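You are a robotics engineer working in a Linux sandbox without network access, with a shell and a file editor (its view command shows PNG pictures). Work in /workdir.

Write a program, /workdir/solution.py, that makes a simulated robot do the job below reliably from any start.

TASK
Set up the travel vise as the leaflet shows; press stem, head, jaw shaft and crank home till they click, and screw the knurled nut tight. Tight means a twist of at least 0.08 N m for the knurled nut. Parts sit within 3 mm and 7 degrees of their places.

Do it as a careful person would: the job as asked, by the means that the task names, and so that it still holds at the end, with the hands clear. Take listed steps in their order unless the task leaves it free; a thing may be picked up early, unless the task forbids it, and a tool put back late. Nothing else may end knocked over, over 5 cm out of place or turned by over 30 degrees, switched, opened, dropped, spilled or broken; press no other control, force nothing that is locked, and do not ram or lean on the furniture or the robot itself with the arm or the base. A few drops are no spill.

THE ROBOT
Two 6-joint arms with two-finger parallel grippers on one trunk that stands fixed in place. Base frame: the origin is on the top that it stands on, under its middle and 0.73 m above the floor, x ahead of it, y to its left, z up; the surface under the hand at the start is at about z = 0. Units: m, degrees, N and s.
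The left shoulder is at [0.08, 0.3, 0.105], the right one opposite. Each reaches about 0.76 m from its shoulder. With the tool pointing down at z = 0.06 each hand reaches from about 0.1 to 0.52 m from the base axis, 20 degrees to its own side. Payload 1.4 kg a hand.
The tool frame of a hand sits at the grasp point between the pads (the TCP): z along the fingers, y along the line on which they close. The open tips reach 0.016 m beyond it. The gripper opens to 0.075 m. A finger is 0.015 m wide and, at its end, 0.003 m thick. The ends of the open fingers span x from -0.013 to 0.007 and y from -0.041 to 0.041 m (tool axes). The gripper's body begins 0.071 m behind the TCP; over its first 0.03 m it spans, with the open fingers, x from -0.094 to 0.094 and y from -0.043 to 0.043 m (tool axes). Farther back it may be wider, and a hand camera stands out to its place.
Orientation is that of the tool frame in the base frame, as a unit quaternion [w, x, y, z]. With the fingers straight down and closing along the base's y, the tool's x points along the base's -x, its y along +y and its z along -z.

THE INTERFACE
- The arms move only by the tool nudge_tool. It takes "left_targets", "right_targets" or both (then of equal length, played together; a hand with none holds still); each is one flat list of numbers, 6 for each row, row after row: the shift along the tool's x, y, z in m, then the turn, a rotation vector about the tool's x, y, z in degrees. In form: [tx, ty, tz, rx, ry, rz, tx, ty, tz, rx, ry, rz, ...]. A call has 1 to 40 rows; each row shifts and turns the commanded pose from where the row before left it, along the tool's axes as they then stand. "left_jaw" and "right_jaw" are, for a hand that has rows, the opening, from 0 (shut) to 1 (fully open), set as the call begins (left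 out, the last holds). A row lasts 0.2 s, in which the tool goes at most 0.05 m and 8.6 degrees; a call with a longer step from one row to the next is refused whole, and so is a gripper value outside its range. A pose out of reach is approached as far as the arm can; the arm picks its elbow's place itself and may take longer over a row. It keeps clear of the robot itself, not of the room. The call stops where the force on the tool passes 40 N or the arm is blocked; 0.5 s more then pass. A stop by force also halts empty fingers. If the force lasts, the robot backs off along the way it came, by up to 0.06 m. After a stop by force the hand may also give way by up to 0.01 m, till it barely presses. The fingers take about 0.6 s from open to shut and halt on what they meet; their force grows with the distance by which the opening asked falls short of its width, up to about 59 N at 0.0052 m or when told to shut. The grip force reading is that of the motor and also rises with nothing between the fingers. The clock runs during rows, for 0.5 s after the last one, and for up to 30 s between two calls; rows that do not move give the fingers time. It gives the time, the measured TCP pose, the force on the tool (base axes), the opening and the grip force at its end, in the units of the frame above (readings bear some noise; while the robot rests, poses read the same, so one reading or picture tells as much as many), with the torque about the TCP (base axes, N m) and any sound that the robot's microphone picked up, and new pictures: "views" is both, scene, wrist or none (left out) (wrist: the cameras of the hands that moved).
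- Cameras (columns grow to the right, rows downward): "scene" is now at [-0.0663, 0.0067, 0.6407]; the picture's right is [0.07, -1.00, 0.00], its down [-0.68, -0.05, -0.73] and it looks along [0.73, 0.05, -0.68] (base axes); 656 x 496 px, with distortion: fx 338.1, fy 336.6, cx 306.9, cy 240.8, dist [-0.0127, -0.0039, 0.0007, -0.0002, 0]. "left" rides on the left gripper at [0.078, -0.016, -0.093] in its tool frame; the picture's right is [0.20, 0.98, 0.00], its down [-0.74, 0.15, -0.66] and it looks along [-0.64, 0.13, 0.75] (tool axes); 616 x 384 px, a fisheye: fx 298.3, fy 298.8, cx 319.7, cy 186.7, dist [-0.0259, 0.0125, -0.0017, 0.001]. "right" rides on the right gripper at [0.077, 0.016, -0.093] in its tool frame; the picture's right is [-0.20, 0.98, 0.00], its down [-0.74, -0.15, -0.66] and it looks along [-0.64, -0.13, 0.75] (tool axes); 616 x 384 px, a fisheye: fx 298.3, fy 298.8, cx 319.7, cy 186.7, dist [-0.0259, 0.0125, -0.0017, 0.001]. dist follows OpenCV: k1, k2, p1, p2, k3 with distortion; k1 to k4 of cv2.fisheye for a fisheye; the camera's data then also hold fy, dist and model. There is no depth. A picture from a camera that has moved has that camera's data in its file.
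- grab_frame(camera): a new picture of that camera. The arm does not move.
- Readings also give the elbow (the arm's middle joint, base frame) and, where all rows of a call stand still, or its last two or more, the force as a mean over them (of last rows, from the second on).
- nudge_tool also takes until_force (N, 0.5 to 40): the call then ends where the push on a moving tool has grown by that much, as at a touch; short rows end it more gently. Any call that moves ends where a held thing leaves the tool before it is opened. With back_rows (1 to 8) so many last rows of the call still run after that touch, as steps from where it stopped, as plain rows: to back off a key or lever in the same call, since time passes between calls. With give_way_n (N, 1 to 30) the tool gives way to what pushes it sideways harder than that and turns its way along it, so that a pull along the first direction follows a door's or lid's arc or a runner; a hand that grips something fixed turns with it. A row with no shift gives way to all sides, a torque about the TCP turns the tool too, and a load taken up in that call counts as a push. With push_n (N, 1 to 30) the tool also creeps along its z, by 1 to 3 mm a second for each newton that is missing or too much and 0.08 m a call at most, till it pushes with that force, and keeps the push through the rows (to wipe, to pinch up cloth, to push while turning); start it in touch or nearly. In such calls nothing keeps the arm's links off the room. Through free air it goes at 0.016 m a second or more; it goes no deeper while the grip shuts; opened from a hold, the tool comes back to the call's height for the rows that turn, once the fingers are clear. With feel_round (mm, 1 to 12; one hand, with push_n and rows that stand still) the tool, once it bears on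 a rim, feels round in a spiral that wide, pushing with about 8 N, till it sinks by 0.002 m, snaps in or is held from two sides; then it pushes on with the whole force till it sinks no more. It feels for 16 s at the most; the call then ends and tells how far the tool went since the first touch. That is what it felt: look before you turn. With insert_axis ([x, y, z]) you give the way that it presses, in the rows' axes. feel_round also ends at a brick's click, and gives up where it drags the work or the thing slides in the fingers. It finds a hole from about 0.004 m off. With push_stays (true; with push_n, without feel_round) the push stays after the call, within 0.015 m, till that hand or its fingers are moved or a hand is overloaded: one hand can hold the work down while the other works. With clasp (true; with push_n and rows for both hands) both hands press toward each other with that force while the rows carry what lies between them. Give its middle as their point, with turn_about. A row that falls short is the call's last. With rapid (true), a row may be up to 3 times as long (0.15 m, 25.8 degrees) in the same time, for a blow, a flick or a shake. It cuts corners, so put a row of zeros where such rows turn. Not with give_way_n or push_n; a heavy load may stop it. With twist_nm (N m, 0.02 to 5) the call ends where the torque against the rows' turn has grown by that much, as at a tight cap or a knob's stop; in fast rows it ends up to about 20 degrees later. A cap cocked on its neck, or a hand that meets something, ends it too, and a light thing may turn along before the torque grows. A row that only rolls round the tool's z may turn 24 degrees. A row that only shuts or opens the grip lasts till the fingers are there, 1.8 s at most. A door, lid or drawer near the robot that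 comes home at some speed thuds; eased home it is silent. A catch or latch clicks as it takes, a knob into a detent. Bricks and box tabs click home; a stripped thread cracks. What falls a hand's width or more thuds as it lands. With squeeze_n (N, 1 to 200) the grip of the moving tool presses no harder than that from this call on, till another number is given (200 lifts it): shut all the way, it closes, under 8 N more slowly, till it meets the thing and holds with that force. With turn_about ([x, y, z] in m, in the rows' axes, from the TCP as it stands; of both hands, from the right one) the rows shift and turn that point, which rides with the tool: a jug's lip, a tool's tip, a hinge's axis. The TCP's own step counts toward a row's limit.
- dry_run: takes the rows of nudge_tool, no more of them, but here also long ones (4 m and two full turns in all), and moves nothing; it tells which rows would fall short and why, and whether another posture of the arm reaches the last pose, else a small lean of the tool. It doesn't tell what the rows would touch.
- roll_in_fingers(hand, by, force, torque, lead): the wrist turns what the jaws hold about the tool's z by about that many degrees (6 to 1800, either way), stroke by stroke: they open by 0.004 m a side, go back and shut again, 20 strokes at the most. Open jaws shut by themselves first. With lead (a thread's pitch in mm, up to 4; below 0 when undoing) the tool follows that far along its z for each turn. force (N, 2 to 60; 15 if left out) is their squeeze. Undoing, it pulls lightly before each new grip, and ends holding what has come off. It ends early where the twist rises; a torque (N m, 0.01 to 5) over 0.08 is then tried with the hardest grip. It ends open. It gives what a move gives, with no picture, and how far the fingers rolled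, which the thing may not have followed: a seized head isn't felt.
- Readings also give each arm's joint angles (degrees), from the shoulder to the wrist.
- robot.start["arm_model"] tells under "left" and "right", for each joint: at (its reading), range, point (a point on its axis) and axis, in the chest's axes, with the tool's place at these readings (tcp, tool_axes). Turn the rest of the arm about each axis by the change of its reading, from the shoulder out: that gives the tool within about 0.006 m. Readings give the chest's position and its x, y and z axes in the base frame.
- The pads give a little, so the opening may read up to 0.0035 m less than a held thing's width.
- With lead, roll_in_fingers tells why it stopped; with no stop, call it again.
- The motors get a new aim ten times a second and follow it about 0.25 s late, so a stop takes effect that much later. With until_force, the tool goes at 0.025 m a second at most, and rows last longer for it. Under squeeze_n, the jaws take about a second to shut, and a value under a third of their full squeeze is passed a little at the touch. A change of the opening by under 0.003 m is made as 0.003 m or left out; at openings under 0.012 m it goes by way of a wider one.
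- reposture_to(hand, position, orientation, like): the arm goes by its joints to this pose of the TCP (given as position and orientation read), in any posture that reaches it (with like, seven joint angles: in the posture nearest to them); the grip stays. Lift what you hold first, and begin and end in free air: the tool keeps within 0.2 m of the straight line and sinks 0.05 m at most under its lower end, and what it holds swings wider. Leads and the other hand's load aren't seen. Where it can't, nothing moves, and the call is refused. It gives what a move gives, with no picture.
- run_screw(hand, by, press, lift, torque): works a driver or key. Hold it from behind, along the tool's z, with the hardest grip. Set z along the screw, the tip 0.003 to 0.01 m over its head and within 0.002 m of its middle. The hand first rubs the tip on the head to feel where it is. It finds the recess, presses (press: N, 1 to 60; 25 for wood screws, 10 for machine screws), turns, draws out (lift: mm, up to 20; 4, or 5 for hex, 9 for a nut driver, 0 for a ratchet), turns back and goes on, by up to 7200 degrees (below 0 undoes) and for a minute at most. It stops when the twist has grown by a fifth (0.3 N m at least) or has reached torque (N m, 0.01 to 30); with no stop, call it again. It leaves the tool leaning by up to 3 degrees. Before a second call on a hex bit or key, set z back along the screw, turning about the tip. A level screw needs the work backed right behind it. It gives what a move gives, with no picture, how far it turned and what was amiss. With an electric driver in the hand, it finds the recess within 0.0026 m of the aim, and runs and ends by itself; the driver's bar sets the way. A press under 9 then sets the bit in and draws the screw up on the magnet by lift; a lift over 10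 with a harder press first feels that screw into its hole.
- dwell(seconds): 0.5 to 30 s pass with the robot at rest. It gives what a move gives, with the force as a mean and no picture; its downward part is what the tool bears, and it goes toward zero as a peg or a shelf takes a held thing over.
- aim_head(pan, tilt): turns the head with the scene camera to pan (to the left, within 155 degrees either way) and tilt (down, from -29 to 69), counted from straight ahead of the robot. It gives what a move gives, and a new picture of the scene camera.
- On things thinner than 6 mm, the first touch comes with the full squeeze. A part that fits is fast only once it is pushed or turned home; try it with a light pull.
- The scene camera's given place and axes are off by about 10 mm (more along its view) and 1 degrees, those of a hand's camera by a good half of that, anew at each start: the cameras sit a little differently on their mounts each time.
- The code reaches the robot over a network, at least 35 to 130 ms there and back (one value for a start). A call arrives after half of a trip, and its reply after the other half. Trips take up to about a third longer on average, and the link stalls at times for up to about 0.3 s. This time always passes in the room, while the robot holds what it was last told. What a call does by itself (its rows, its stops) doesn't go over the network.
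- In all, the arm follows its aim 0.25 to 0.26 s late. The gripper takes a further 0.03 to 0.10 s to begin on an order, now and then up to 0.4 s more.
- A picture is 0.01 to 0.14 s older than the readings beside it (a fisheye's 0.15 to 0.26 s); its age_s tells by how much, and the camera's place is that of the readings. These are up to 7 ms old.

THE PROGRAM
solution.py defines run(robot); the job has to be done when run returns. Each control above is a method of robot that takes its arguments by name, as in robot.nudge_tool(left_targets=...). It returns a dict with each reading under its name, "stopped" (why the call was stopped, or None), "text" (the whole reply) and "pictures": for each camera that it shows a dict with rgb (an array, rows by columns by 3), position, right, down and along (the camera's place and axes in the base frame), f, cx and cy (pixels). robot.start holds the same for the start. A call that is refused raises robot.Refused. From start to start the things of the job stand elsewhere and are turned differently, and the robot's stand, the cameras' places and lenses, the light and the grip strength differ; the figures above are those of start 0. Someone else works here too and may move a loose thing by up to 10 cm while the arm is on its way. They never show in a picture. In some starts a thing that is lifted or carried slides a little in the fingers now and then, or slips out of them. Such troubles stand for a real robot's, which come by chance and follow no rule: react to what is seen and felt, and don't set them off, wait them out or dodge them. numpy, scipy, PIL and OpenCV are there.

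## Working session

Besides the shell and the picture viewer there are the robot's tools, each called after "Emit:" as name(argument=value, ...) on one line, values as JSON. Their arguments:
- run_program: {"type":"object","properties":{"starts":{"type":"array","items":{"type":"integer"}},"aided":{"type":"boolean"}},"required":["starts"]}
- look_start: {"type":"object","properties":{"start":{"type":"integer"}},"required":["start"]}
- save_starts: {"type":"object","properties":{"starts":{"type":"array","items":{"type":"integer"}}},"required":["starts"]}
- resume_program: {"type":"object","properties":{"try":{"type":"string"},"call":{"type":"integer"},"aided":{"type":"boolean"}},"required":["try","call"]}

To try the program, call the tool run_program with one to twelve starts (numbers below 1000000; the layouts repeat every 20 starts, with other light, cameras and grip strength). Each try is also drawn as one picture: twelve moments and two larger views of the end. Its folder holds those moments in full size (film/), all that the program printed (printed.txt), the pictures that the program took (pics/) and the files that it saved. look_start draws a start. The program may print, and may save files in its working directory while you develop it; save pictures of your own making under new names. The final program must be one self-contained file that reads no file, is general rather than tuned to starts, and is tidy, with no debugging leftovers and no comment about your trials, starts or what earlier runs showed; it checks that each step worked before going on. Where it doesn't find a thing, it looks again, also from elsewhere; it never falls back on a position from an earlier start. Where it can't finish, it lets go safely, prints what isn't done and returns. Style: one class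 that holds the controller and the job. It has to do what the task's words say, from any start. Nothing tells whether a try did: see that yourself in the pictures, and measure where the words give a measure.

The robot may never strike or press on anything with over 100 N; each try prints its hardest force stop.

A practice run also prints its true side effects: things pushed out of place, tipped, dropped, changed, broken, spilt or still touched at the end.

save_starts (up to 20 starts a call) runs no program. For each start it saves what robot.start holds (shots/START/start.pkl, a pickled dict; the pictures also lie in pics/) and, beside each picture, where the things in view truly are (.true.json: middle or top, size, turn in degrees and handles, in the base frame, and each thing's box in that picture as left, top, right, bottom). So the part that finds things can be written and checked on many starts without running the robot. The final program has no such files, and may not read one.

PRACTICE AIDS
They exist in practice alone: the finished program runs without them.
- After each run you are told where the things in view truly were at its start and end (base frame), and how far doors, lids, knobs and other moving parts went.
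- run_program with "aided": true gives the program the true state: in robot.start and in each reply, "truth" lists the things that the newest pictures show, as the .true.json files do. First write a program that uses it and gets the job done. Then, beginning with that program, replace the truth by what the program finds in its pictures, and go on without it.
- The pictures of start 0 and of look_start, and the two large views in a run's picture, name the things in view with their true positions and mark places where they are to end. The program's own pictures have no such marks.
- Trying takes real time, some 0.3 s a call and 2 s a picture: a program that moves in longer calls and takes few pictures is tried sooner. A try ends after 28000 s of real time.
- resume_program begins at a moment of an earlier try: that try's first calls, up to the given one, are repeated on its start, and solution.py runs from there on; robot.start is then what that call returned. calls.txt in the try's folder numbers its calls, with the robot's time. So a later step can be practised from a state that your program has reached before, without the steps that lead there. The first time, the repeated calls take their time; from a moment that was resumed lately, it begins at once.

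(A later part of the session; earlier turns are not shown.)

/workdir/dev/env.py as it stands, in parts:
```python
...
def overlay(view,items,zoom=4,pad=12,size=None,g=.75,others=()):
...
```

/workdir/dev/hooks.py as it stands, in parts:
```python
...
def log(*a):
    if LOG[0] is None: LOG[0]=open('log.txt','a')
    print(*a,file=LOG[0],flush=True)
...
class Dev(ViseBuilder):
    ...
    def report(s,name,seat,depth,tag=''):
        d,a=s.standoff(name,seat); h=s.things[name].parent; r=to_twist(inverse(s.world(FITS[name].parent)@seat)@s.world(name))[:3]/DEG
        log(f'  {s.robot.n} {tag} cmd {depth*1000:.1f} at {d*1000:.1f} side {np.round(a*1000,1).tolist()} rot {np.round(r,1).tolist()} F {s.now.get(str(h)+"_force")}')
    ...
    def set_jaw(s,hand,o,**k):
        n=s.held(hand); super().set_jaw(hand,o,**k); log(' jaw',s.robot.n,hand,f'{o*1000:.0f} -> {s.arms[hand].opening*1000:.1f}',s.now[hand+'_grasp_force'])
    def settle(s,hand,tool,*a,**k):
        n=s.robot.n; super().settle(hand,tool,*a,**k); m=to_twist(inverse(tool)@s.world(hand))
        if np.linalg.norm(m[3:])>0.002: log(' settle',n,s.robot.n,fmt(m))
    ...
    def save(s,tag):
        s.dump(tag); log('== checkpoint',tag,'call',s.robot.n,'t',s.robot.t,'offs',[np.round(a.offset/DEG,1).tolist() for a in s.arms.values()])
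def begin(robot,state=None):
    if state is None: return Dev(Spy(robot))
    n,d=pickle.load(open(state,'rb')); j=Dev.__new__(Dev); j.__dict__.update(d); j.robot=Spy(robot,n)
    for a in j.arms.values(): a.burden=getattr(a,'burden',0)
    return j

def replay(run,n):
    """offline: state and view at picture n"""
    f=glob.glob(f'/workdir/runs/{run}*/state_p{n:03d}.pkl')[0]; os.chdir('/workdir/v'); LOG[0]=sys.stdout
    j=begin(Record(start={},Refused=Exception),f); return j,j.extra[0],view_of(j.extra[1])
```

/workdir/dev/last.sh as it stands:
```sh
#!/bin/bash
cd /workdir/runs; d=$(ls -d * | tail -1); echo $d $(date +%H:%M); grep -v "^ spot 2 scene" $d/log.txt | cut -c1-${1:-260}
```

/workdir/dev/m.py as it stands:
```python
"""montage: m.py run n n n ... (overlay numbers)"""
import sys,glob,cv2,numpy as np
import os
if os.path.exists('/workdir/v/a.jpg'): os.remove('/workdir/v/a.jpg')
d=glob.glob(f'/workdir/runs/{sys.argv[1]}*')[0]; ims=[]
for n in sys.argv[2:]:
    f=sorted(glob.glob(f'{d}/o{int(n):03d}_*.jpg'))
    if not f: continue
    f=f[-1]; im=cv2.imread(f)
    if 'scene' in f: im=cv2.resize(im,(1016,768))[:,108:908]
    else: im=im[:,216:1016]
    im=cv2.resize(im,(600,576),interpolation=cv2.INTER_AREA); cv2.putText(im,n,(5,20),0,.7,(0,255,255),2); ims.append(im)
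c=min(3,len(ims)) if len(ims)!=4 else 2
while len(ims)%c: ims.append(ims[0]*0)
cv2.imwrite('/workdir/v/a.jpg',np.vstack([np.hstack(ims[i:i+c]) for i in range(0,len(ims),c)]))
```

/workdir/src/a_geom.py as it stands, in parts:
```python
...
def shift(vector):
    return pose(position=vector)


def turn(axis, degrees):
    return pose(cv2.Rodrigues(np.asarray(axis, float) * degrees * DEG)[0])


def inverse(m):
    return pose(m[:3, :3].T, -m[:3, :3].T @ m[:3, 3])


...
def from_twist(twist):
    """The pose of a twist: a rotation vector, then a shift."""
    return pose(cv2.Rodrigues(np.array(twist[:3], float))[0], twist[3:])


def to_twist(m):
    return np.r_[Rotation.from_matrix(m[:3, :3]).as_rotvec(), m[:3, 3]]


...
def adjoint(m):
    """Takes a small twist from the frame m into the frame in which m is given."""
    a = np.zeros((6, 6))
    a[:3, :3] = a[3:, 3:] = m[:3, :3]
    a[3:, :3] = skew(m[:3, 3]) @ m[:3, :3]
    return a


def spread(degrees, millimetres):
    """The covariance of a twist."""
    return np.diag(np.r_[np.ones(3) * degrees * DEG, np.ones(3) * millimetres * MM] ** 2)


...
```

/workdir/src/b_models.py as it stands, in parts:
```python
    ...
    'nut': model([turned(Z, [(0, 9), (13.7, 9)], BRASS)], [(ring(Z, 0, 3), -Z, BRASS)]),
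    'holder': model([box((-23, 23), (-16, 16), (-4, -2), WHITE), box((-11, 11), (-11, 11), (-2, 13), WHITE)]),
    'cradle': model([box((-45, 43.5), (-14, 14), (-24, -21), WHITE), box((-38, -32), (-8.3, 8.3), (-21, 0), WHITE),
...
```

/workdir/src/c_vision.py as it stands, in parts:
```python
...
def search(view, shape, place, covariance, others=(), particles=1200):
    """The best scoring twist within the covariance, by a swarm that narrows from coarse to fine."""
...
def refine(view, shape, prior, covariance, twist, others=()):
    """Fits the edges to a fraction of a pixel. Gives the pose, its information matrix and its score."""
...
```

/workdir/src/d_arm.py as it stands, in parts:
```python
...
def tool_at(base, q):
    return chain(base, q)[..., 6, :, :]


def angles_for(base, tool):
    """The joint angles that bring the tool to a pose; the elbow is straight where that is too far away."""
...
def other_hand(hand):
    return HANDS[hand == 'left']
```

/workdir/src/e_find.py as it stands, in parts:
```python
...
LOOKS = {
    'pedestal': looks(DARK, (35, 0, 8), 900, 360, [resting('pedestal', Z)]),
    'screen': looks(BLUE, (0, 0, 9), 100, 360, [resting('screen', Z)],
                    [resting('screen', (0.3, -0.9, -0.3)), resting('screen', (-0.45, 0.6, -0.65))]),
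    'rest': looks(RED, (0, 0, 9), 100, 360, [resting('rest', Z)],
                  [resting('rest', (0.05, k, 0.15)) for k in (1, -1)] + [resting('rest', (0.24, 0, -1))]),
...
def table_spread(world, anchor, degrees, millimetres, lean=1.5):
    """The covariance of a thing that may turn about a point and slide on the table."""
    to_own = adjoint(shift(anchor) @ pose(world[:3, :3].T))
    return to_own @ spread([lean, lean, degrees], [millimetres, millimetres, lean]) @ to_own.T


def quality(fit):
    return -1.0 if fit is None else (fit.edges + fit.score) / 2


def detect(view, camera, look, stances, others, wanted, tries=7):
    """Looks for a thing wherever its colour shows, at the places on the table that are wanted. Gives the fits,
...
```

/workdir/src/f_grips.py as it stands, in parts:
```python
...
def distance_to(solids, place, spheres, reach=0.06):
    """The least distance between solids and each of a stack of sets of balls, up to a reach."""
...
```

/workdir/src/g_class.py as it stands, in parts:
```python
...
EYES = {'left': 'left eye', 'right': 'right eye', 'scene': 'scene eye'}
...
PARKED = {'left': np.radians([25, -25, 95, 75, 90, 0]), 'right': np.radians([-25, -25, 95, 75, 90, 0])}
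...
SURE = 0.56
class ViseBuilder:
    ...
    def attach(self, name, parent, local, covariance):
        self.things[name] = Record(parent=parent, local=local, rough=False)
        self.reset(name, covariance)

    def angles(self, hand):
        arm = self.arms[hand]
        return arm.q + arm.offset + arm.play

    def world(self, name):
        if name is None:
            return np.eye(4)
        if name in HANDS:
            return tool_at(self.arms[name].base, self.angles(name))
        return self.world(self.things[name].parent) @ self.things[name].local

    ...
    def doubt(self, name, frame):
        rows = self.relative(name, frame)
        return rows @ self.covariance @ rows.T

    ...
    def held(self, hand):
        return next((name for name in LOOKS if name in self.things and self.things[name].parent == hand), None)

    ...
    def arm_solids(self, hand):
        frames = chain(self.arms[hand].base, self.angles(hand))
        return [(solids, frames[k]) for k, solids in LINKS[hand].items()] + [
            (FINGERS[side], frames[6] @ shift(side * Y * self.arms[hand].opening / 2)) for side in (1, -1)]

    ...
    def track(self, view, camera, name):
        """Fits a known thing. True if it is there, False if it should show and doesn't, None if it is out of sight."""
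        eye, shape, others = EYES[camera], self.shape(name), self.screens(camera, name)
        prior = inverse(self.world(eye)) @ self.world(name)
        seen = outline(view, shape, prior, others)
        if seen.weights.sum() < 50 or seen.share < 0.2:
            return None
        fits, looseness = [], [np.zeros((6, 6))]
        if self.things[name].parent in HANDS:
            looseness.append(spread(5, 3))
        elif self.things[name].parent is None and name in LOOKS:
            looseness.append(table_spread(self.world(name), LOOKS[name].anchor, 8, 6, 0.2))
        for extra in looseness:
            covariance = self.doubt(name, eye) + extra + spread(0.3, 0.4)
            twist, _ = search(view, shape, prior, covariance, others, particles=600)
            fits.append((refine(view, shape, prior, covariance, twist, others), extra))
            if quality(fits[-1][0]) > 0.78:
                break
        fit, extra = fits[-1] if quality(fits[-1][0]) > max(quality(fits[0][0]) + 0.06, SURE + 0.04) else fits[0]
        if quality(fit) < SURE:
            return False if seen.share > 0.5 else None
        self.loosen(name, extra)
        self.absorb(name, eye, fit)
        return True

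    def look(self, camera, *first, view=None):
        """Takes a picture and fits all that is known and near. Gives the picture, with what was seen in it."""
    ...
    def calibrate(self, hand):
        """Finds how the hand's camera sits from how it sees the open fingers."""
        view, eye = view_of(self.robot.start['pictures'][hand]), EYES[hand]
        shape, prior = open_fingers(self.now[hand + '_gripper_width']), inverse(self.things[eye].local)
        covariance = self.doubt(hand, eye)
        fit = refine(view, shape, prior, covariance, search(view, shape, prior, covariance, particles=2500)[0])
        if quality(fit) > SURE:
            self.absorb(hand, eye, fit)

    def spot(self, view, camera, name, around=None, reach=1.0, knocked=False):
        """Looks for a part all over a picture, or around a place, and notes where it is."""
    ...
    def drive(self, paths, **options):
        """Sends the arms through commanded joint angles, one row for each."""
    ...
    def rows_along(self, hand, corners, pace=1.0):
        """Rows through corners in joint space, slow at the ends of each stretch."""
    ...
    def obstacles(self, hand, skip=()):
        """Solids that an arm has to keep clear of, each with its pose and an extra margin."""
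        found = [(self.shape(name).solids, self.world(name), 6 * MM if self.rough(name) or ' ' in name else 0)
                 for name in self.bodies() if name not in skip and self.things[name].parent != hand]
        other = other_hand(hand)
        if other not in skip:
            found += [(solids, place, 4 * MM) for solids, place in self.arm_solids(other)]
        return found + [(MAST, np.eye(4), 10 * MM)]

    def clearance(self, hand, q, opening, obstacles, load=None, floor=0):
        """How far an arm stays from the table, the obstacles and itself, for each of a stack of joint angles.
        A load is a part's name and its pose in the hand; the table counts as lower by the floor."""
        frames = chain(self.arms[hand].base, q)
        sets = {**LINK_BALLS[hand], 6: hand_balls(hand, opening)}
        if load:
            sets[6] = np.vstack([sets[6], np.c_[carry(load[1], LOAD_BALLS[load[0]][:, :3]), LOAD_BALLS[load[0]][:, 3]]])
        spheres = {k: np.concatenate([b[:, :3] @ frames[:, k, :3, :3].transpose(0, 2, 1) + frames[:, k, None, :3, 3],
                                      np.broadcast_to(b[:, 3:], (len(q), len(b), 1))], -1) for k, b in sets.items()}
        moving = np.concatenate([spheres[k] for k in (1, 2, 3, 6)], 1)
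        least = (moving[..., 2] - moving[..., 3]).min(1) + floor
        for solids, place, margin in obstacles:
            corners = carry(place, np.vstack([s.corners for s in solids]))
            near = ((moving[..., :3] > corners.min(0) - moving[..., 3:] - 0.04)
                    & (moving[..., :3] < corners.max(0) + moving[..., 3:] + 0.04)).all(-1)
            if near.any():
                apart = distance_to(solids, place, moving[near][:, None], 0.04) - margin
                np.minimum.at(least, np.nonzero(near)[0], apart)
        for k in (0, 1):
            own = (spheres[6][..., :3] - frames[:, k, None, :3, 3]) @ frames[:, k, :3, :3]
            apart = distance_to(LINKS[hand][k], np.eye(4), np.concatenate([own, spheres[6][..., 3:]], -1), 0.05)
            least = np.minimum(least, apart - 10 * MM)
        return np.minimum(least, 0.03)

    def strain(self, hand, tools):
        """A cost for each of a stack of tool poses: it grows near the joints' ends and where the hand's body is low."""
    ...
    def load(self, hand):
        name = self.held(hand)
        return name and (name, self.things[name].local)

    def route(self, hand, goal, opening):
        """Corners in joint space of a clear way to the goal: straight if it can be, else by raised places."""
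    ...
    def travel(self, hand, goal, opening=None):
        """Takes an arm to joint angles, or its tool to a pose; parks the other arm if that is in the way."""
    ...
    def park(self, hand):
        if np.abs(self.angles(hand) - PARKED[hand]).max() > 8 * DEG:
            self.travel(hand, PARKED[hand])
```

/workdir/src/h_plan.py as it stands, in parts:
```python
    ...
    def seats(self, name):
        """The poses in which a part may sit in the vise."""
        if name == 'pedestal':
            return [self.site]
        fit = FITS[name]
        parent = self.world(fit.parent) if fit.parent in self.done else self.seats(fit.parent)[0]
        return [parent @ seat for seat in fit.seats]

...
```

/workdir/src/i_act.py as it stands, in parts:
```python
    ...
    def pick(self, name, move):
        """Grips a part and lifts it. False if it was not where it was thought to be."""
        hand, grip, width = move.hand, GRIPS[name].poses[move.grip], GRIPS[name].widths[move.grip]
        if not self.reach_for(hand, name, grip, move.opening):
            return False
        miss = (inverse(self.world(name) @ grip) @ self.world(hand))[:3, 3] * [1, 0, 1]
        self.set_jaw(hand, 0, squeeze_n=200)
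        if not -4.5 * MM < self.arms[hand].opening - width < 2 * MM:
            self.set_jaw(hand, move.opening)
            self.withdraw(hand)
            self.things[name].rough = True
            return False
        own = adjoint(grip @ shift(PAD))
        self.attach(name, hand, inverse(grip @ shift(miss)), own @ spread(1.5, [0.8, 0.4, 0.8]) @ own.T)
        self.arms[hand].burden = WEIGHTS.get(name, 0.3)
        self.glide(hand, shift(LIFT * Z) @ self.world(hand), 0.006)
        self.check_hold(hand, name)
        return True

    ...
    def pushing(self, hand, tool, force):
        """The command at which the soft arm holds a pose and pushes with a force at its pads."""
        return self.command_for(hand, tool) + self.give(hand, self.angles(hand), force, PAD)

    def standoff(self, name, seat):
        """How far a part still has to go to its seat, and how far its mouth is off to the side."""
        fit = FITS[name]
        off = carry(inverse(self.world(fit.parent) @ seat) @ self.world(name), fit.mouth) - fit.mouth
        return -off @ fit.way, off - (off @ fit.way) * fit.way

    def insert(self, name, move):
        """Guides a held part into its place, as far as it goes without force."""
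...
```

```bash
/workdir/dev/last.sh
```

```text
012_start0 23:42
 look 4 right    0.9s
 spot 4 right pedestal True pede 0.89/0.92 d19.0,1.3 at [454.6, -21.5, 16.0] yaw -178.4 err [-3.4, -2.5, 0.0] tyaw -177.0 tilt 0 0.3s
PLAN pedestal right grip 92 seat 0 cost 0.8 open 46 q [22.0, 52.0, 57.0, 67.0, 70.0, 101.0] -> [53.0, 26.0, 101.0, 67.0, 77.0, 41.0] [170.0, -40.0, 0.0] 0.0s
 look 8 right pede 0.84/0.65 d3.4,0.6   0.7s
 look 10 right pede 0.83/0.67 d1.2,0.4   0.6s
 jaw 18 right 0 -> 30.8 59.0
 look 20 right pede 0.55/0.61 d2.8,5.1   0.9s
 look 25 right pede 0.84/0.83 d2.6,4.8   0.8s
 jaw 34 right 36 -> 36.2 0.1
 jaw 35 right 46 -> 46.2 0.0
 look 37 right pede 0.89/0.80 d2.8,0.8   0.7s
at [171.1, -74.4, 16.0] yaw -90.3 err [-7.9, -1.4, 0.0] tyaw -88.0 tilt 0
== checkpoint pedestal call 37 t 48.9 offs [[0.0, 0.0, 0.0, 0.0, 0.0, 0.0], [-0.2, -0.1, 0.4, 0.7, 1.1, 0.0]]
 look 39 left    0.8s
 spot 39 left stem True stem 0.55/0.74 d13.8,5.1 at [482.6, 166.8, 60.0] yaw -90.9 err [-2.4, -3.2, -0.0] tyaw -90.0 tilt 0 0.2s
PLAN stem left grip 50 seat 3 cost 0.0 open 34 q [-21.0, 13.0, 107.0, 21.0, 78.0, -16.0] -> [-67.0, -5.0, 125.0, 22.0, 105.0, 18.0] [171.0, -39.0, 8.0] 0.0s
 look 43 left stem 0.65/0.70 d5.9,1.8 MISS ['holder'] 0.8s
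 look 46 left stem 0.68/0.71 d1.0,1.3 MISS ['holder'] 0.8s
 jaw 54 left 0 -> 8.9 59.1
 look 56 left stem 0.83/0.70 d4.3,2.4   0.7s
== checkpoint stemheld call 56 t 69.3 offs [[-0.5, 0.7, -0.0, 0.2, -1.7, -2.0], [-0.4, -0.1, 0.3, 0.6, 1.1, 0.4]]
   # 60 nudge_tool None left hand out of reach, approached as far as the arm can: row 2 (row 2: the arm would meet the other arm; short by 0.004 m and 1.0 degrees)
Traceback (most recent call last):
  File "solution.py", line 8, in run
    m=j.fetch('stem'); j.move=m; j.save('stemheld'); j.insert('stem',m); j.save('stemin')
                                                     ~~~~~~~~^^^^^^^^^^
  File "/tmp/src_1580462863.py", line 1554, in insert
    self.settle(hand, tool(fit.travel + gap_left))
    ~~~~~~~~~~~^^^^^^^^^^^^^^^^^^^^^^^^^^^^^^^^^^^
  File "/workdir/dev/hooks.py", line 63, in settle
    n=s.robot.n; super().settle(hand,tool,*a,**k); m=to_twist(inverse(tool)@s.world(hand))
                 ~~~~~~~~~~~~~~^^^^^^^^^^^^^^^^^^
  File "/tmp/src_1580462863.py", line 1127, in settle
    miss = self.glide(hand, tool, gain=0.7 if k < 2 else 0.5)
  File "/tmp/src_1580462863.py", line 1121, in glide
    self.drive({hand: self.line(hand, tool, step)})
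    ~~~~~~~~~~^^^^^^^^^^^^^^^^^^^^^^^^^^^^^^^^^^^^^
  File "/tmp/src_1580462863.py", line 1070, in drive
    raise RuntimeError(self.now['stopped'] or 'a pose was out of reach')
RuntimeError: a pose was out of reach
```

```bash
cd /workdir; python dev/m.py 012 20 25 37 39 46 56
```

```text
(no output)
```

View /workdir/v/a.jpg

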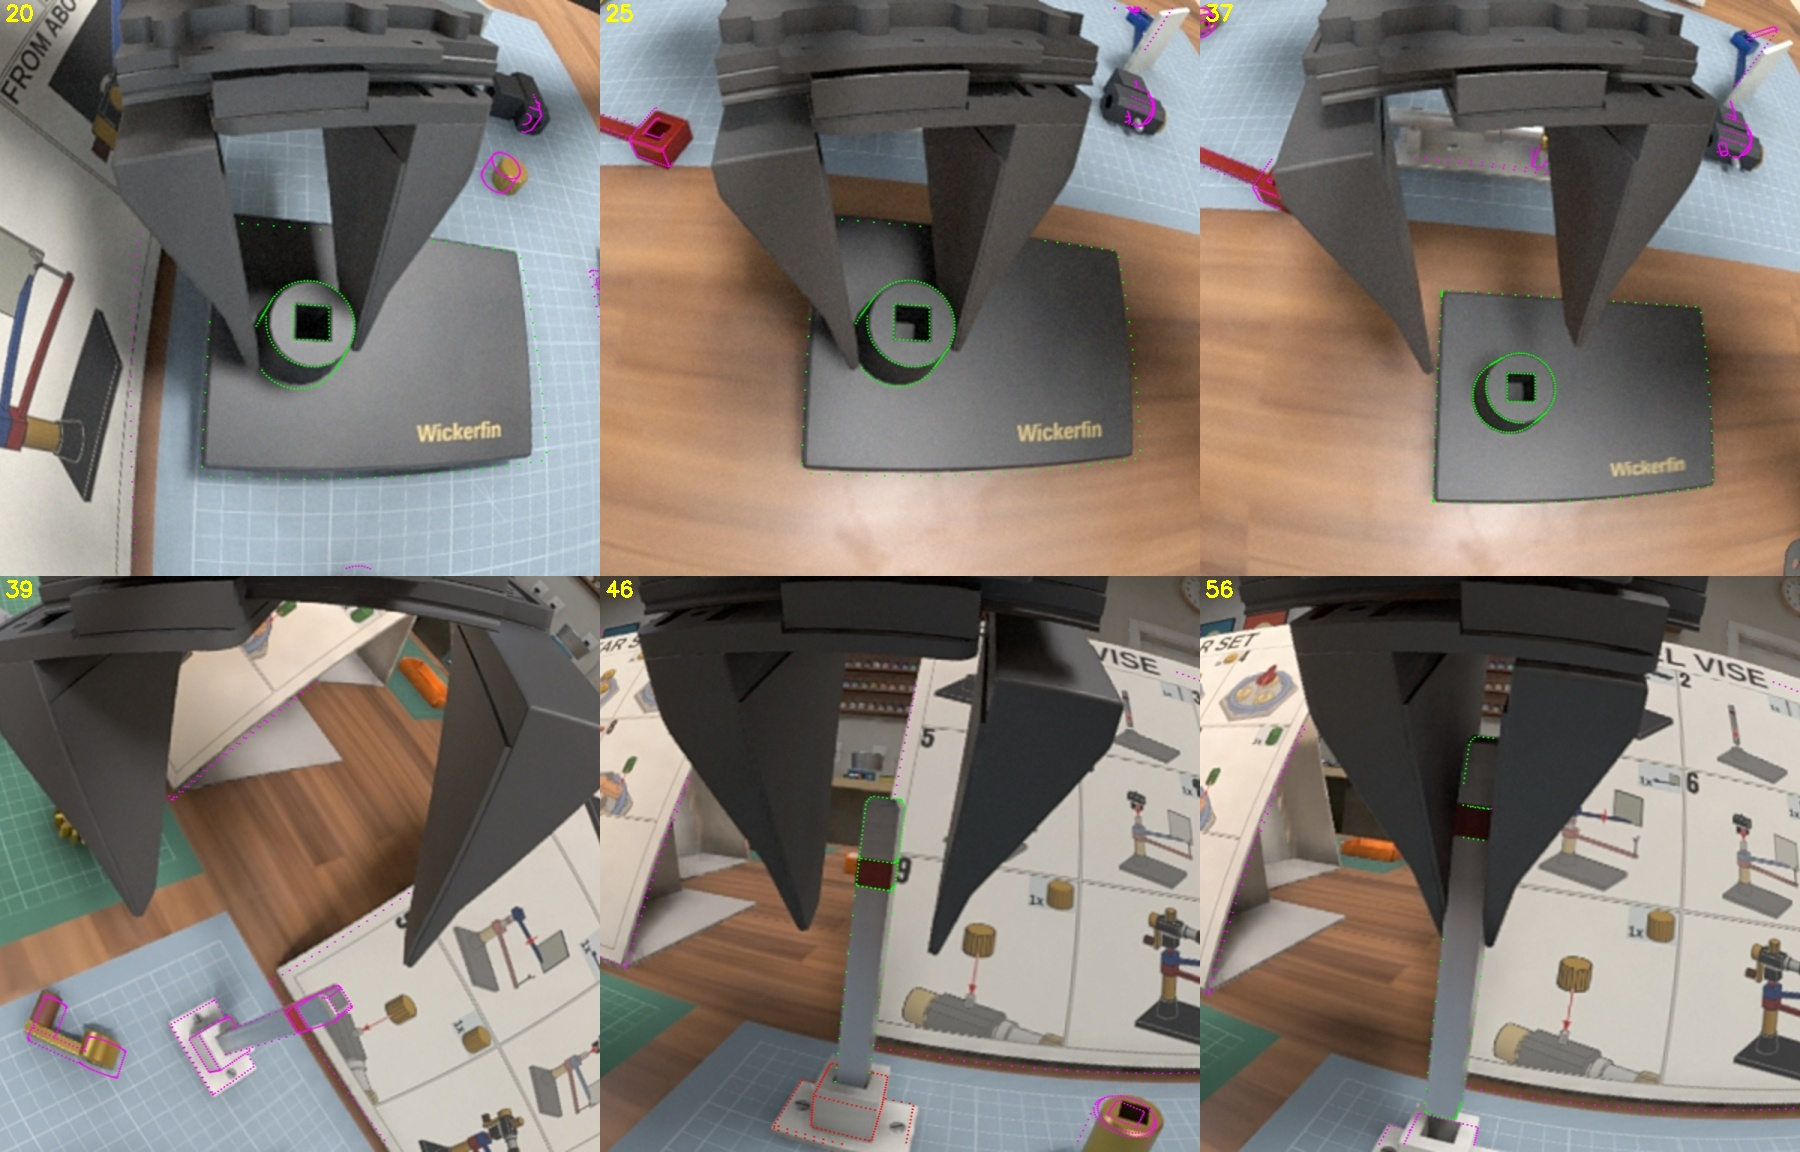

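```bash
cd /workdir; python -c "
import cv2; im=cv2.imread('runs/012_start0/film.png'); cv2.imwrite('v/b.jpg',im[600:])"; ls runs/012_start0/film
```

```text
00_0s.png
01_5s.png
02_19s.png
03_27s.png
04_36s.png
05_41s.png
06_52s.png
07_57s.png
08_62s.png
09_67s.png
10_84s.png
11_86s.png
```

View /workdir/v/b.jpg

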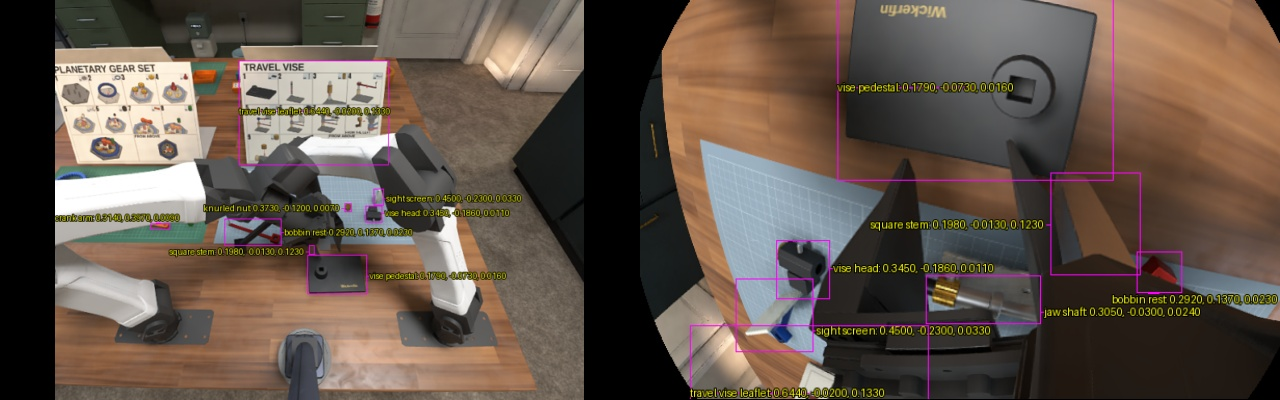

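```bash
cd /workdir; python - <<'E'
s=open('src/g_class.py').read()
a=s.index("        fits, looseness = [], [np.zeros((6, 6))]"); b=s.index("        if quality(fit) < SURE:\n            return False if")
s=s[:a]+'''        parent, extra = self.things[name].parent, np.zeros((6, 6))
        covariance = self.doubt(name, eye) + spread(0.3, 0.4)
        fit = match(view, shape, prior, covariance, others)
        if quality(fit) < 0.78 and name in LOOKS and parent in (None, *HANDS):
            pads = adjoint(inverse(self.things[name].local) @ shift(PAD))
            loose = (pads @ spread([6, 8, 4], [4, 1, 4]) @ pads.T if parent else
                     table_spread(self.world(name), LOOKS[name].anchor, 8, 6, 0.2))
            moved = match(view, shape, prior, covariance + loose, others)
            if quality(moved) > max(quality(fit) + 0.06, SURE + 0.04):
                fit, extra = moved, loose
'''+s[b:]
s=s.replace('''        arm = self.arms[hand]
        goal = angles_for(arm.base, goal) if goal.ndim == 2 else goal
        widest = max(arm.opening, opening or 0)
        path = self.route(hand, goal, widest)
        if path is None and goal is not PARKED[hand] and not self.held(other_hand(hand)):
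            self.park(other_hand(hand))
            path = self.route(hand, goal, widest)
''','''        arm, other = self.arms[hand], other_hand(hand)
        goal = angles_for(arm.base, goal) if goal.ndim == 2 else goal
        widest = max(arm.opening, opening or 0)
        idle = goal is not PARKED[hand] and not self.held(other) and other != self.steadying
        crowd = [(solids, place, 0.04) for solids, place in self.arm_solids(other)]
        path = None
        if not idle or self.clearance(hand, goal[None], widest, crowd, self.load(hand), floor=1) > 0.02:
            path = self.route(hand, goal, widest)
        if path is None and idle:
            self.park(other)
            path = self.route(hand, goal, widest)
''')
s=s.replace('''            near = ((moving[..., :3] > corners.min(0) - moving[..., 3:] - 0.04)
                    & (moving[..., :3] < corners.max(0) + moving[..., 3:] + 0.04)).all(-1)
            if near.any():
                apart = distance_to(solids, place, moving[near][:, None], 0.04) - margin''','''            reach = moving[..., 3:] + margin + 0.03
            near = ((moving[..., :3] > corners.min(0) - reach) & (moving[..., :3] < corners.max(0) + reach)).all(-1)
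            if near.any():
                apart = distance_to(solids, place, moving[near][:, None], margin + 0.03) - margin''')
s=s.replace("found += [(solids, place, 4 * MM) for solids","found += [(solids, place, 4 * MM if self.steadying else 15 * MM) for solids")
open('src/g_class.py','w').write(s)
s=open('src/c_vision.py').read()
s=s.rstrip()+'''


def match(view, shape, prior, covariance, others=(), particles=600):
    """Searches and refines; a weak fit that lies far from the prior is searched once more from there."""
    fit = refine(view, shape, prior, covariance, search(view, shape, prior, covariance, others, particles)[0], others)
    if 0.4 < quality(fit) < 0.78 and np.greater(gap(prior, fit.place), (2 * MM, 2)).any():
        twist = search(view, shape, fit.place, covariance / 3, others, particles)[0]
        twist = to_twist(inverse(prior) @ fit.place @ from_twist(twist))
        fit = max(fit, refine(view, shape, prior, covariance, twist, others), key=quality)
    return fit


def quality(fit):
    return -1.0 if fit is None else (fit.edges + fit.score) / 2


'''
open('src/c_vision.py','w').write(s)
s=open('src/e_find.py').read()
s=s.replace('''def quality(fit):
    return -1.0 if fit is None else (fit.edges + fit.score) / 2


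''','')
open('src/e_find.py','w').write(s)
s=open('src/g_class.py').read()
s=s.replace('''        covariance = self.doubt(hand, eye)
        fit = refine(view, shape, prior, covariance, search(view, shape, prior, covariance, particles=2500)[0])
''','''        fit = match(view, shape, prior, self.doubt(hand, eye), particles=2500)
''')
open('src/g_class.py','w').write(s)
s=open('src/i_act.py').read()
s=s.replace('''        own = adjoint(grip @ shift(PAD))
        self.attach(name, hand, inverse(grip @ shift(miss)), own @ spread(1.5, [0.8, 0.4, 0.8]) @ own.T)
''','''        pads, droop = adjoint(grip @ shift(PAD)), 6 if name == 'pedestal' else 1.5
        self.attach(name, hand, inverse(grip @ shift(miss)), pads @ spread(droop, [0.8, 0.4, 0.8]) @ pads.T)
''')
open('src/i_act.py','w').write(s)
E
cd dev; cat > t12.py <<'E'
from hooks import *
ims=[]
for n in (39,43,46,56):
    j,c,v=replay('012',n); v=j.look(c,'stem',view=v) if n>39 else v
    if n==39: j.spot(v,c,'stem',j.world('stem')[:3,3],.06)
    back=inverse(j.world(EYES[c]))
    ims.append(overlay(v,[(MODELS['holder'],back@j.world('holder'))],size=(400,400),pad=20))
cv2.imwrite('/workdir/v/a.jpg',np.hstack(ims))
E
python t12.py
cat > /workdir/solution.py <<'E'
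import sys; sys.path.insert(0,'/workdir/dev')
from hooks import *
def run(robot):
    j=begin(robot,'/workdir/runs/012_start0/state_stemheld.pkl')
    try:
        j.insert('stem',j.move); j.save('stemin')
    except Exception:
        import traceback; log(traceback.format_exc())
E
```

```text
 spot 39 left stem True stem 0.55/0.74 d13.8,5.1 at [482.6, 166.8, 60.0] yaw -90.9 0.2s
 look 43 left stem 0.65/0.70 d5.9,1.7 MISS ['holder'] 0.1s
 look 46 left stem 0.68/0.71 d1.0,1.3 MISS ['holder'] 0.0s
 look 56 left stem 0.83/0.71 d4.3,2.3   0.1s
```

View /workdir/v/a.jpg

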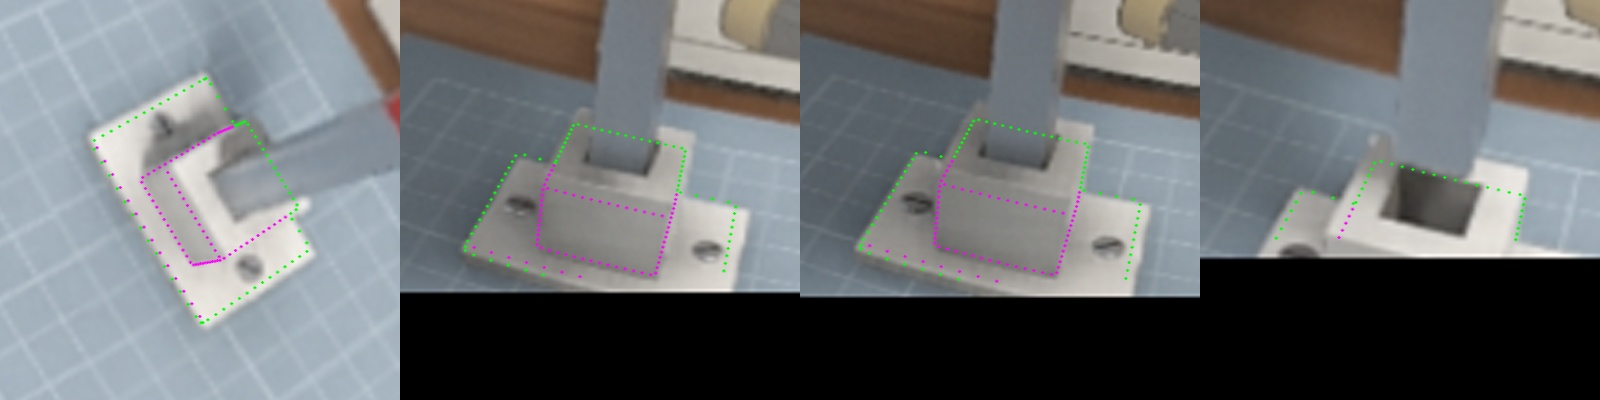

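Emit:
resume_program(try="runs/012_start0", call=56, aided=true)

```text
start 0: the program ran to its end; ended at 107 s after 39 calls; force stops 0; side effects: tv stem is still touched; picture: runs/013_start0/film.png
truly, at the start (base frame, m): vise pedestal middle [0.458, -0.019, 0.016], turned -177.0 degrees; brass sleeve middle [0.467, 0.079, 0.018], turned -114.0 degrees; bobbin rest middle [0.292, 0.137, 0.023], turned 70.0 degrees; sight screen middle [0.45, -0.23, 0.033], turned 129.0 degrees; square stem middle [0.485, 0.17, 0.06], turned -90.0 degrees; vise head middle [0.345, -0.186, 0.011], turned -93.0 degrees; jaw shaft middle [0.305, -0.03, 0.024], turned 90.0 degrees; rotary crank middle [0.421, 0.211, 0.008], turned 131.0 degrees; knurled nut middle [0.373, -0.12, 0.007], turned -169.0 degrees; sun gear middle [0.39, 0.315, 0.021], turned -80.0 degrees; crank knob middle [0.318, 0.312, 0.01], turned -90.0 degrees; planet gear middle [0.475, 0.325, 0.006], turned -67.0 degrees; planet gear middle [0.405, 0.39, 0.006], turned -44.0 degrees; crank arm middle [0.314, 0.397, 0.009], turned -102.0 degrees; planet gear middle [0.485, 0.405, 0.006], turned -90.0 degrees; pin cap middle [0.303, 0.49, 0.006], turned -90.0 degrees
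truly, at the end (base frame, m): vise pedestal middle [0.179, -0.073, 0.016], turned -88.0 degrees; brass sleeve middle [0.467, 0.079, 0.018], turned -114.0 degrees; bobbin rest middle [0.292, 0.137, 0.023], turned 70.0 degrees; sight screen middle [0.45, -0.23, 0.033], turned 129.0 degrees; square stem middle [0.177, -0.036, 0.075], turned -178.0 degrees; vise head middle [0.345, -0.186, 0.011], turned -93.0 degrees; jaw shaft middle [0.305, -0.03, 0.024], turned 90.0 degrees; knurled nut middle [0.373, -0.12, 0.007], turned -169.0 degrees
```

```bash
/workdir/dev/last.sh
```

```text
013_start0 23:44
 look 62 left stem 0.73/0.62 d0.4,0.5; pede 0.87/0.91 d11.8,3.4   0.9s
 look 64 left stem 0.72/0.59 d0.3,0.2; pede 0.90/0.94 d3.5,1.5   0.8s
 look 69 left stem 0.74/0.61 d0.2,0.2; pede 0.91/0.93 d1.1,1.0   0.8s
  72  cmd 27.0 at 27.4 side [-0.7, 0.1, 0.0] rot [0.2, 0.2, 0.3] F [0.2, -0.9, 0.4]
  73  cmd 26.0 at 26.6 side [-0.2, -0.0, 0.0] rot [0.2, 0.2, 0.3] F [-0.1, -0.9, 0.4]
  74  cmd 25.0 at 25.7 side [0.2, -0.8, 0.0] rot [0.0, 0.1, -0.0] F [0.3, -1.1, 0.0]
  75  cmd 24.0 at 25.0 side [0.3, -0.7, 0.0] rot [-0.2, 0.1, -0.1] F [-0.4, 0.8, -0.7]
  76  cmd 23.0 at 24.4 side [0.5, -0.2, 0.0] rot [-0.2, 0.1, -0.1] F [-0.3, 0.0, 0.1]
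  77  cmd 22.0 at 24.1 side [0.3, 0.4, 0.0] rot [-0.1, 0.1, -0.1] F [-0.2, 0.4, 1.0]
  78  cmd 21.0 at 24.1 side [0.3, 0.4, 0.0] rot [-0.1, 0.1, -0.1] F [0.5, 0.2, -0.6]
  79  cmd 20.0 at 23.2 side [0.3, -0.1, 0.0] rot [-0.2, 0.1, -0.1] F [-0.7, 1.5, 1.9]
  80  cmd 19.0 at 23.3 side [0.5, -0.1, 0.0] rot [-0.2, 0.1, -0.1] F [0.7, 0.7, 2.0]
  81  cmd 18.0 at 23.2 side [0.6, -0.0, 0.0] rot [-0.2, 0.1, -0.1] F [0.0, 1.8, 3.3]
  82  cmd 17.0 at 23.2 side [0.4, -0.0, 0.0] rot [0.1, 0.2, -0.2] F [0.5, 0.6, 2.0]
  83  cmd 16.0 at 20.9 side [0.1, -0.9, 0.0] rot [0.0, 0.3, -0.1] F [-1.0, -0.1, 1.1]
 look 84 left stem 0.63/0.50 d0.2,0.2; pede 0.88/0.92 d0.4,0.8   0.8s
  85  cmd 14.0 at 16.2 side [-0.5, -0.3, 0.0] rot [0.0, 0.1, -0.1] F [0.6, -0.6, 0.2]
  86  cmd 12.0 at 14.3 side [-0.5, -0.2, 0.0] rot [-0.1, -0.0, 0.0] F [-0.4, -0.1, 0.3]
  87  cmd 10.0 at 12.7 side [-0.1, -0.1, 0.0] rot [-0.0, 0.0, -0.1] F [-0.4, 0.0, 1.9]
  88  cmd 8.0 at 12.6 side [-0.3, 0.0, 0.0] rot [0.1, -0.1, -0.1] F [-0.7, -0.1, 2.1]
  89  cmd 6.0 at 12.3 side [0.1, 0.0, 0.0] rot [0.0, -0.1, 0.1] F [-0.1, 1.5, 3.7]
  90  cmd 4.0 at 12.1 side [0.0, 0.2, 0.0] rot [0.2, -0.1, -0.1] F [-0.9, 1.6, 4.5]
  91  cmd 2.0 at 11.9 side [-0.2, 0.1, 0.0] rot [0.2, -0.1, 0.1] F [0.0, 2.3, 5.5]
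  92  cmd -0.0 at 11.8 side [0.1, 0.1, 0.0] rot [0.2, -0.2, 0.1] F [-0.2, 2.9, 8.1]
  93  cmd -2.0 at 11.7 side [-0.2, 0.5, 0.0] rot [0.5, -0.0, 0.0] F [-0.9, 3.7, 7.0]
  94  cmd -4.0 at 11.4 side [-0.0, 1.1, 0.0] rot [0.7, -0.2, -0.0] F [-1.7, 4.0, 7.1]
 look 95 left stem 0.72/0.56 d0.1,0.2; pede 0.86/0.93 d0.3,0.8   0.9s
  95  cmd -4.0 at 11.2 side [-0.0, 1.0, 0.0] rot [0.5, -0.2, -0.1] F [-1.7, 4.0, 7.1]
== checkpoint stemin call 95 t 107.0 offs [[-0.7, 0.5, 0.1, 1.5, -2.9, -2.0], [0.0, -0.1, 0.3, 0.8, 1.0, -0.6]]
```

```bash
cd /workdir; sed -i "s/box((-11, 11), (-11, 11), (-2, 13), WHITE)/box((-11, 11), (-11, 11), (-2, 16), WHITE)/" src/b_models.py
cat > /workdir/solution.py <<'E'
import sys; sys.path.insert(0,'/workdir/dev')
from hooks import *
def run(robot):
    j=begin(robot,'/workdir/runs/013_start0/state_stemin.pkl')
    try:
        m=j.move; h=m.hand; name='stem'; fit=FITS[name]; seat=fit.seats[m.seat]
        for F in [4,6,8,10,12,14,16,18,20,23,26,29,15,0]:
            d=j.standoff(name,seat)[0]
            T=j.world(fit.parent)@seat@shift(-d*fit.way)@inverse(j.things[name].local)
            q=j.pushing(h,T,-F*Z); j.drive({h:j.rows_along(h,[j.arms[h].aim,q])}); j.report(name,seat,d,f'F{F}')
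            if 'click' in j.now['text']: log(j.now['text'][:300], [k for k in j.now if 'left' not in k and 'right' not in k])
        j.look(h,name); j.report(name,seat,0)
        j.save('pressed')
    except Exception:
        import traceback; log(traceback.format_exc())
E
```

```text
(no output)
```

Emit:
resume_program(try="runs/013_start0", call=95)

```text
start 0: the program ran to its end; ended at 124 s after 15 calls; force stops 0; side effects: tv stem is still touched; picture: runs/014_start0/film.png
truly, at the start (base frame, m): vise pedestal middle [0.458, -0.019, 0.016], turned -177.0 degrees; brass sleeve middle [0.467, 0.079, 0.018], turned -114.0 degrees; bobbin rest middle [0.292, 0.137, 0.023], turned 70.0 degrees; sight screen middle [0.45, -0.23, 0.033], turned 129.0 degrees; square stem middle [0.485, 0.17, 0.06], turned -90.0 degrees; vise head middle [0.345, -0.186, 0.011], turned -93.0 degrees; jaw shaft middle [0.305, -0.03, 0.024], turned 90.0 degrees; rotary crank middle [0.421, 0.211, 0.008], turned 131.0 degrees; knurled nut middle [0.373, -0.12, 0.007], turned -169.0 degrees; sun gear middle [0.39, 0.315, 0.021], turned -80.0 degrees; crank knob middle [0.318, 0.312, 0.01], turned -90.0 degrees; planet gear middle [0.475, 0.325, 0.006], turned -67.0 degrees; planet gear middle [0.405, 0.39, 0.006], turned -44.0 degrees; crank arm middle [0.314, 0.397, 0.009], turned -102.0 degrees; planet gear middle [0.485, 0.405, 0.006], turned -90.0 degrees; pin cap middle [0.303, 0.49, 0.006], turned -90.0 degrees
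truly, at the end (base frame, m): vise pedestal middle [0.179, -0.073, 0.016], turned -88.0 degrees; brass sleeve middle [0.467, 0.079, 0.018], turned -114.0 degrees; bobbin rest middle [0.292, 0.137, 0.023], turned 70.0 degrees; sight screen middle [0.45, -0.23, 0.033], turned 129.0 degrees; square stem middle [0.177, -0.038, 0.066], turned -178.0 degrees; vise head middle [0.345, -0.186, 0.011], turned -93.0 degrees; jaw shaft middle [0.305, -0.03, 0.024], turned 90.0 degrees; knurled nut middle [0.373, -0.12, 0.007], turned -169.0 degrees
```

```bash
/workdir/dev/last.sh 400
```

```text
014_start0 23:45
  96 F4 cmd 11.2 at 9.7 side [0.9, 0.3, 0.0] rot [-0.1, -0.4, -0.3] F [0.1, -0.9, 0.6]
  97 F6 cmd 9.7 at 4.1 side [1.3, 0.0, 0.0] rot [-0.5, -0.5, -0.2] F [0.8, -1.8, 2.6]
  98 F8 cmd 4.1 at 3.2 side [0.8, -0.7, 0.0] rot [-0.5, -0.5, -0.1] F [0.6, -0.9, 5.8]
  99 F10 cmd 3.2 at 2.6 side [1.2, -1.1, 0.0] rot [-0.5, -0.5, -0.1] F [-0.9, -0.1, 9.3]
  100 F12 cmd 2.6 at 2.0 side [2.2, -2.0, 0.0] rot [-0.6, -0.6, -0.2] F [-0.1, -2.1, 11.2]
  101 F14 cmd 2.0 at 1.2 side [2.7, -2.8, 0.0] rot [-0.8, -0.8, -0.1] F [-0.7, -1.4, 13.3]
  102 F16 cmd 1.2 at 1.0 side [3.4, -3.3, 0.0] rot [-0.8, -0.8, -0.3] F [-0.2, -1.2, 16.6]
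  103 F18 cmd 1.0 at -1.0 side [3.7, -5.1, 0.0] rot [-1.1, -0.8, -0.3] F [-0.1, -2.1, 17.6]
  104 F20 cmd -1.0 at -4.5 side [4.6, -6.1, 0.0] rot [-1.5, -1.1, -0.1] F [-1.4, -2.7, 18.4]
  105 F23 cmd -4.5 at -6.1 side [6.1, -6.8, 0.0] rot [-1.7, -1.1, -0.3] F [-1.5, 0.4, 23.4]
   # 106 nudge_tool None heard: snap
  106 F26 cmd -6.1 at -7.3 side [6.3, -6.9, 0.0] rot [-1.6, -1.5, -0.4] F [-0.9, -1.1, 26.4]
  107 F29 cmd -7.3 at -7.9 side [7.1, -6.8, 0.0] rot [-1.4, -1.5, -0.6] F [-1.2, 0.0, 29.3]
  108 F15 cmd -7.9 at -2.3 side [2.4, -1.2, 0.0] rot [0.4, -0.6, -0.3] F [-0.8, -0.1, 19.4]
  109 F0 cmd -2.3 at 3.6 side [0.3, 4.2, 0.0] rot [1.3, -0.1, -0.2] F [1.4, -0.5, 2.0]
 look 110 left stem 0.70/0.60 d0.3,0.3; pede 0.82/0.92 d1.1,0.7   0.8s
  110  cmd 0.0 at 2.8 side [-0.1, 3.4, 0.0] rot [1.0, -0.1, -0.2] F [1.4, -0.5, 2.0]
== checkpoint pressed call 110 t 124.3 offs [[-0.7, 0.5, 0.1, 1.6, -3.0, -2.1], [0.1, -0.1, 0.3, 0.8, 1.0, -0.6]]
```

```bash
cd /workdir
cat > /workdir/solution.py <<'E'
import sys; sys.path.insert(0,'/workdir/dev')
from hooks import *
import re
def run(robot):
    j=begin(robot,'/workdir/runs/010_start0/state_overview.pkl')
    H=SITE@shift([0,0,.132])
    def tool(x,tilt,side,z=0):
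        # side -1: comes from -x (left). tilt from vertical
        R=turn(Y,180+side*tilt)@(turn(Z,180) if side>0 else np.eye(4))
        return H@shift([x,0,z])@R@shift(-PAD)
    try:
      for lt,lo in ((90,.022),(60,.022),(90,0.0)):
        j.travel('left',tool(0,lt,-1),.022); j.settle('left',tool(0,lt,-1)); j.set_jaw('left',lo)
        log('left tilt',lt,np.round(j.arms['left'].q/DEG))
        for rt in (20,40,60,80):
            far=tool(.15,rt,1)
            if not np.isfinite(j.strain('right',far)): log('  right',rt,'far unreachable',np.round(angles_for(j.arms['right'].base,far)/DEG)); continue
            j.travel('right',far,.014)
            arm=j.arms['right']; xs=np.arange(.145,-.03,-.005); tools=[tool_at(arm.base,arm.aim)]+[tool(x,rt,1) for x in xs]
            tw=np.array([to_twist(inverse(a)@b) for a,b in zip(tools,tools[1:])])
            r=j.robot.r.dry_run(right_targets=np.c_[tw[:,3:],tw[:,:3]/DEG].ravel().tolist())
            m=re.search(r'row (\d+)',r['text']); k=int(m.group(1))-1 if m else -1
            obs=[(s,p,0) for s,p in j.arm_solids('left')]
            log('  right',rt,'limit x',xs[k],'clear',j.clearance('right',angles_for(arm.base,tools[k+1])[None],.014,obs,floor=1)*1000,r['text'][:200])
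        j.park('right')
    except Exception:
        import traceback; log(traceback.format_exc())
E
```

```text
(no output)
```

Emit:
resume_program(try="runs/010_start0", call=2)

```text
start 0: the program ran to its end; ended at 94 s after 38 calls; force stops 0; side effects: none; picture: runs/015_start0/film.png
truly, at the start (base frame, m): vise pedestal middle [0.458, -0.019, 0.016], turned -177.0 degrees; brass sleeve middle [0.467, 0.079, 0.018], turned -114.0 degrees; bobbin rest middle [0.292, 0.137, 0.023], turned 70.0 degrees; sight screen middle [0.45, -0.23, 0.033], turned 129.0 degrees; square stem middle [0.485, 0.17, 0.06], turned -90.0 degrees; vise head middle [0.345, -0.186, 0.011], turned -93.0 degrees; jaw shaft middle [0.305, -0.03, 0.024], turned 90.0 degrees; rotary crank middle [0.421, 0.211, 0.008], turned 131.0 degrees; knurled nut middle [0.373, -0.12, 0.007], turned -169.0 degrees; sun gear middle [0.39, 0.315, 0.021], turned -80.0 degrees; crank knob middle [0.318, 0.312, 0.01], turned -90.0 degrees; planet gear middle [0.475, 0.325, 0.006], turned -67.0 degrees; planet gear middle [0.405, 0.39, 0.006], turned -44.0 degrees; crank arm middle [0.314, 0.397, 0.009], turned -102.0 degrees; planet gear middle [0.485, 0.405, 0.006], turned -90.0 degrees; pin cap middle [0.303, 0.49, 0.006], turned -90.0 degrees
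truly, at the end (base frame, m): vise pedestal middle [0.458, -0.019, 0.016], turned -177.0 degrees; brass sleeve middle [0.467, 0.079, 0.018], turned -114.0 degrees; bobbin rest middle [0.292, 0.137, 0.023], turned 70.0 degrees; sight screen middle [0.45, -0.23, 0.033], turned 129.0 degrees; square stem middle [0.485, 0.17, 0.06], turned -90.0 degrees; vise head middle [0.345, -0.186, 0.011], turned -93.0 degrees; jaw shaft middle [0.305, -0.03, 0.024], turned 90.0 degrees; rotary crank middle [0.421, 0.211, 0.008], turned 131.0 degrees; knurled nut middle [0.373, -0.12, 0.007], turned -169.0 degrees; crank arm middle [0.314, 0.397, 0.009], turned -102.0 degrees; crank knob middle [0.318, 0.312, 0.01], turned -90.0 degrees; pin cap middle [0.303, 0.49, 0.006], turned -90.0 degrees; sun gear middle [0.39, 0.315, 0.021], turned -80.0 degrees; planet gear middle [0.405, 0.39, 0.006], turned -44.0 degrees; pin cap middle [0.299, 0.545, 0.006], turned -90.0 degrees; gear base middle [0.41, 0.54, 0.018], turned -90.0 degrees
```

```bash
/workdir/dev/last.sh 300
```

```text
015_start0 23:47
 jaw 10 left 22 -> 22.4 0.0
left tilt 90 [-56. -15. 166. -60. 124.  -0.]
  right 20 limit x -0.02500000000000016 clear [17.35] every row is in reach
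  right 40 limit x -0.02500000000000016 clear [2.45] every row is in reach
  right 60 far unreachable [ -10.  -32.  136.   93.   32. -110.]
  right 80 far unreachable [ -27.   -9.  145.  113.   28. -161.]
 jaw 22 left 22 -> 22.4 0.1
left tilt 60 [-63. -21. 137.   7. 113.  14.]
  right 20 limit x -0.02500000000000016 clear [17.35] every row is in reach
  right 40 limit x -0.02500000000000016 clear [2.45] every row is in reach
  right 60 far unreachable [ -10.  -32.  136.   93.   32. -110.]
  right 80 far unreachable [ -27.   -9.  145.  113.   28. -161.]
 jaw 30 left 0 -> 0.0 42.1
left tilt 90 [-57. -15. 166. -60. 124.   0.]
  right 20 limit x -0.02500000000000016 clear [17.35] every row is in reach
  right 40 limit x -0.02500000000000016 clear [2.45] every row is in reach
  right 60 far unreachable [ -10.  -32.  136.   93.   32. -110.]
  right 80 far unreachable [ -27.   -9.  145.  113.   28. -161.]
```

```bash
cd /workdir; python - <<'E'
s=open('solution.py').read()
s=s.replace("        j.travel('left'","        j.steadying='left'; j.travel('left'").replace("(20,40,60,80)","(10,25,40)").replace("tool(.15,rt,1)","tool(.11,rt,1)").replace("np.arange(.145,-.03,-.005)","np.arange(.105,-.03,-.005)").replace("((90,.022),(60,.022),(90,0.0))","((90,.022),(60,.022),(105,.022))")
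s=s.replace("r['text'][:200]","r['text'][:120]")
open('solution.py','w').write(s)
E
```

```text
(no output)
```

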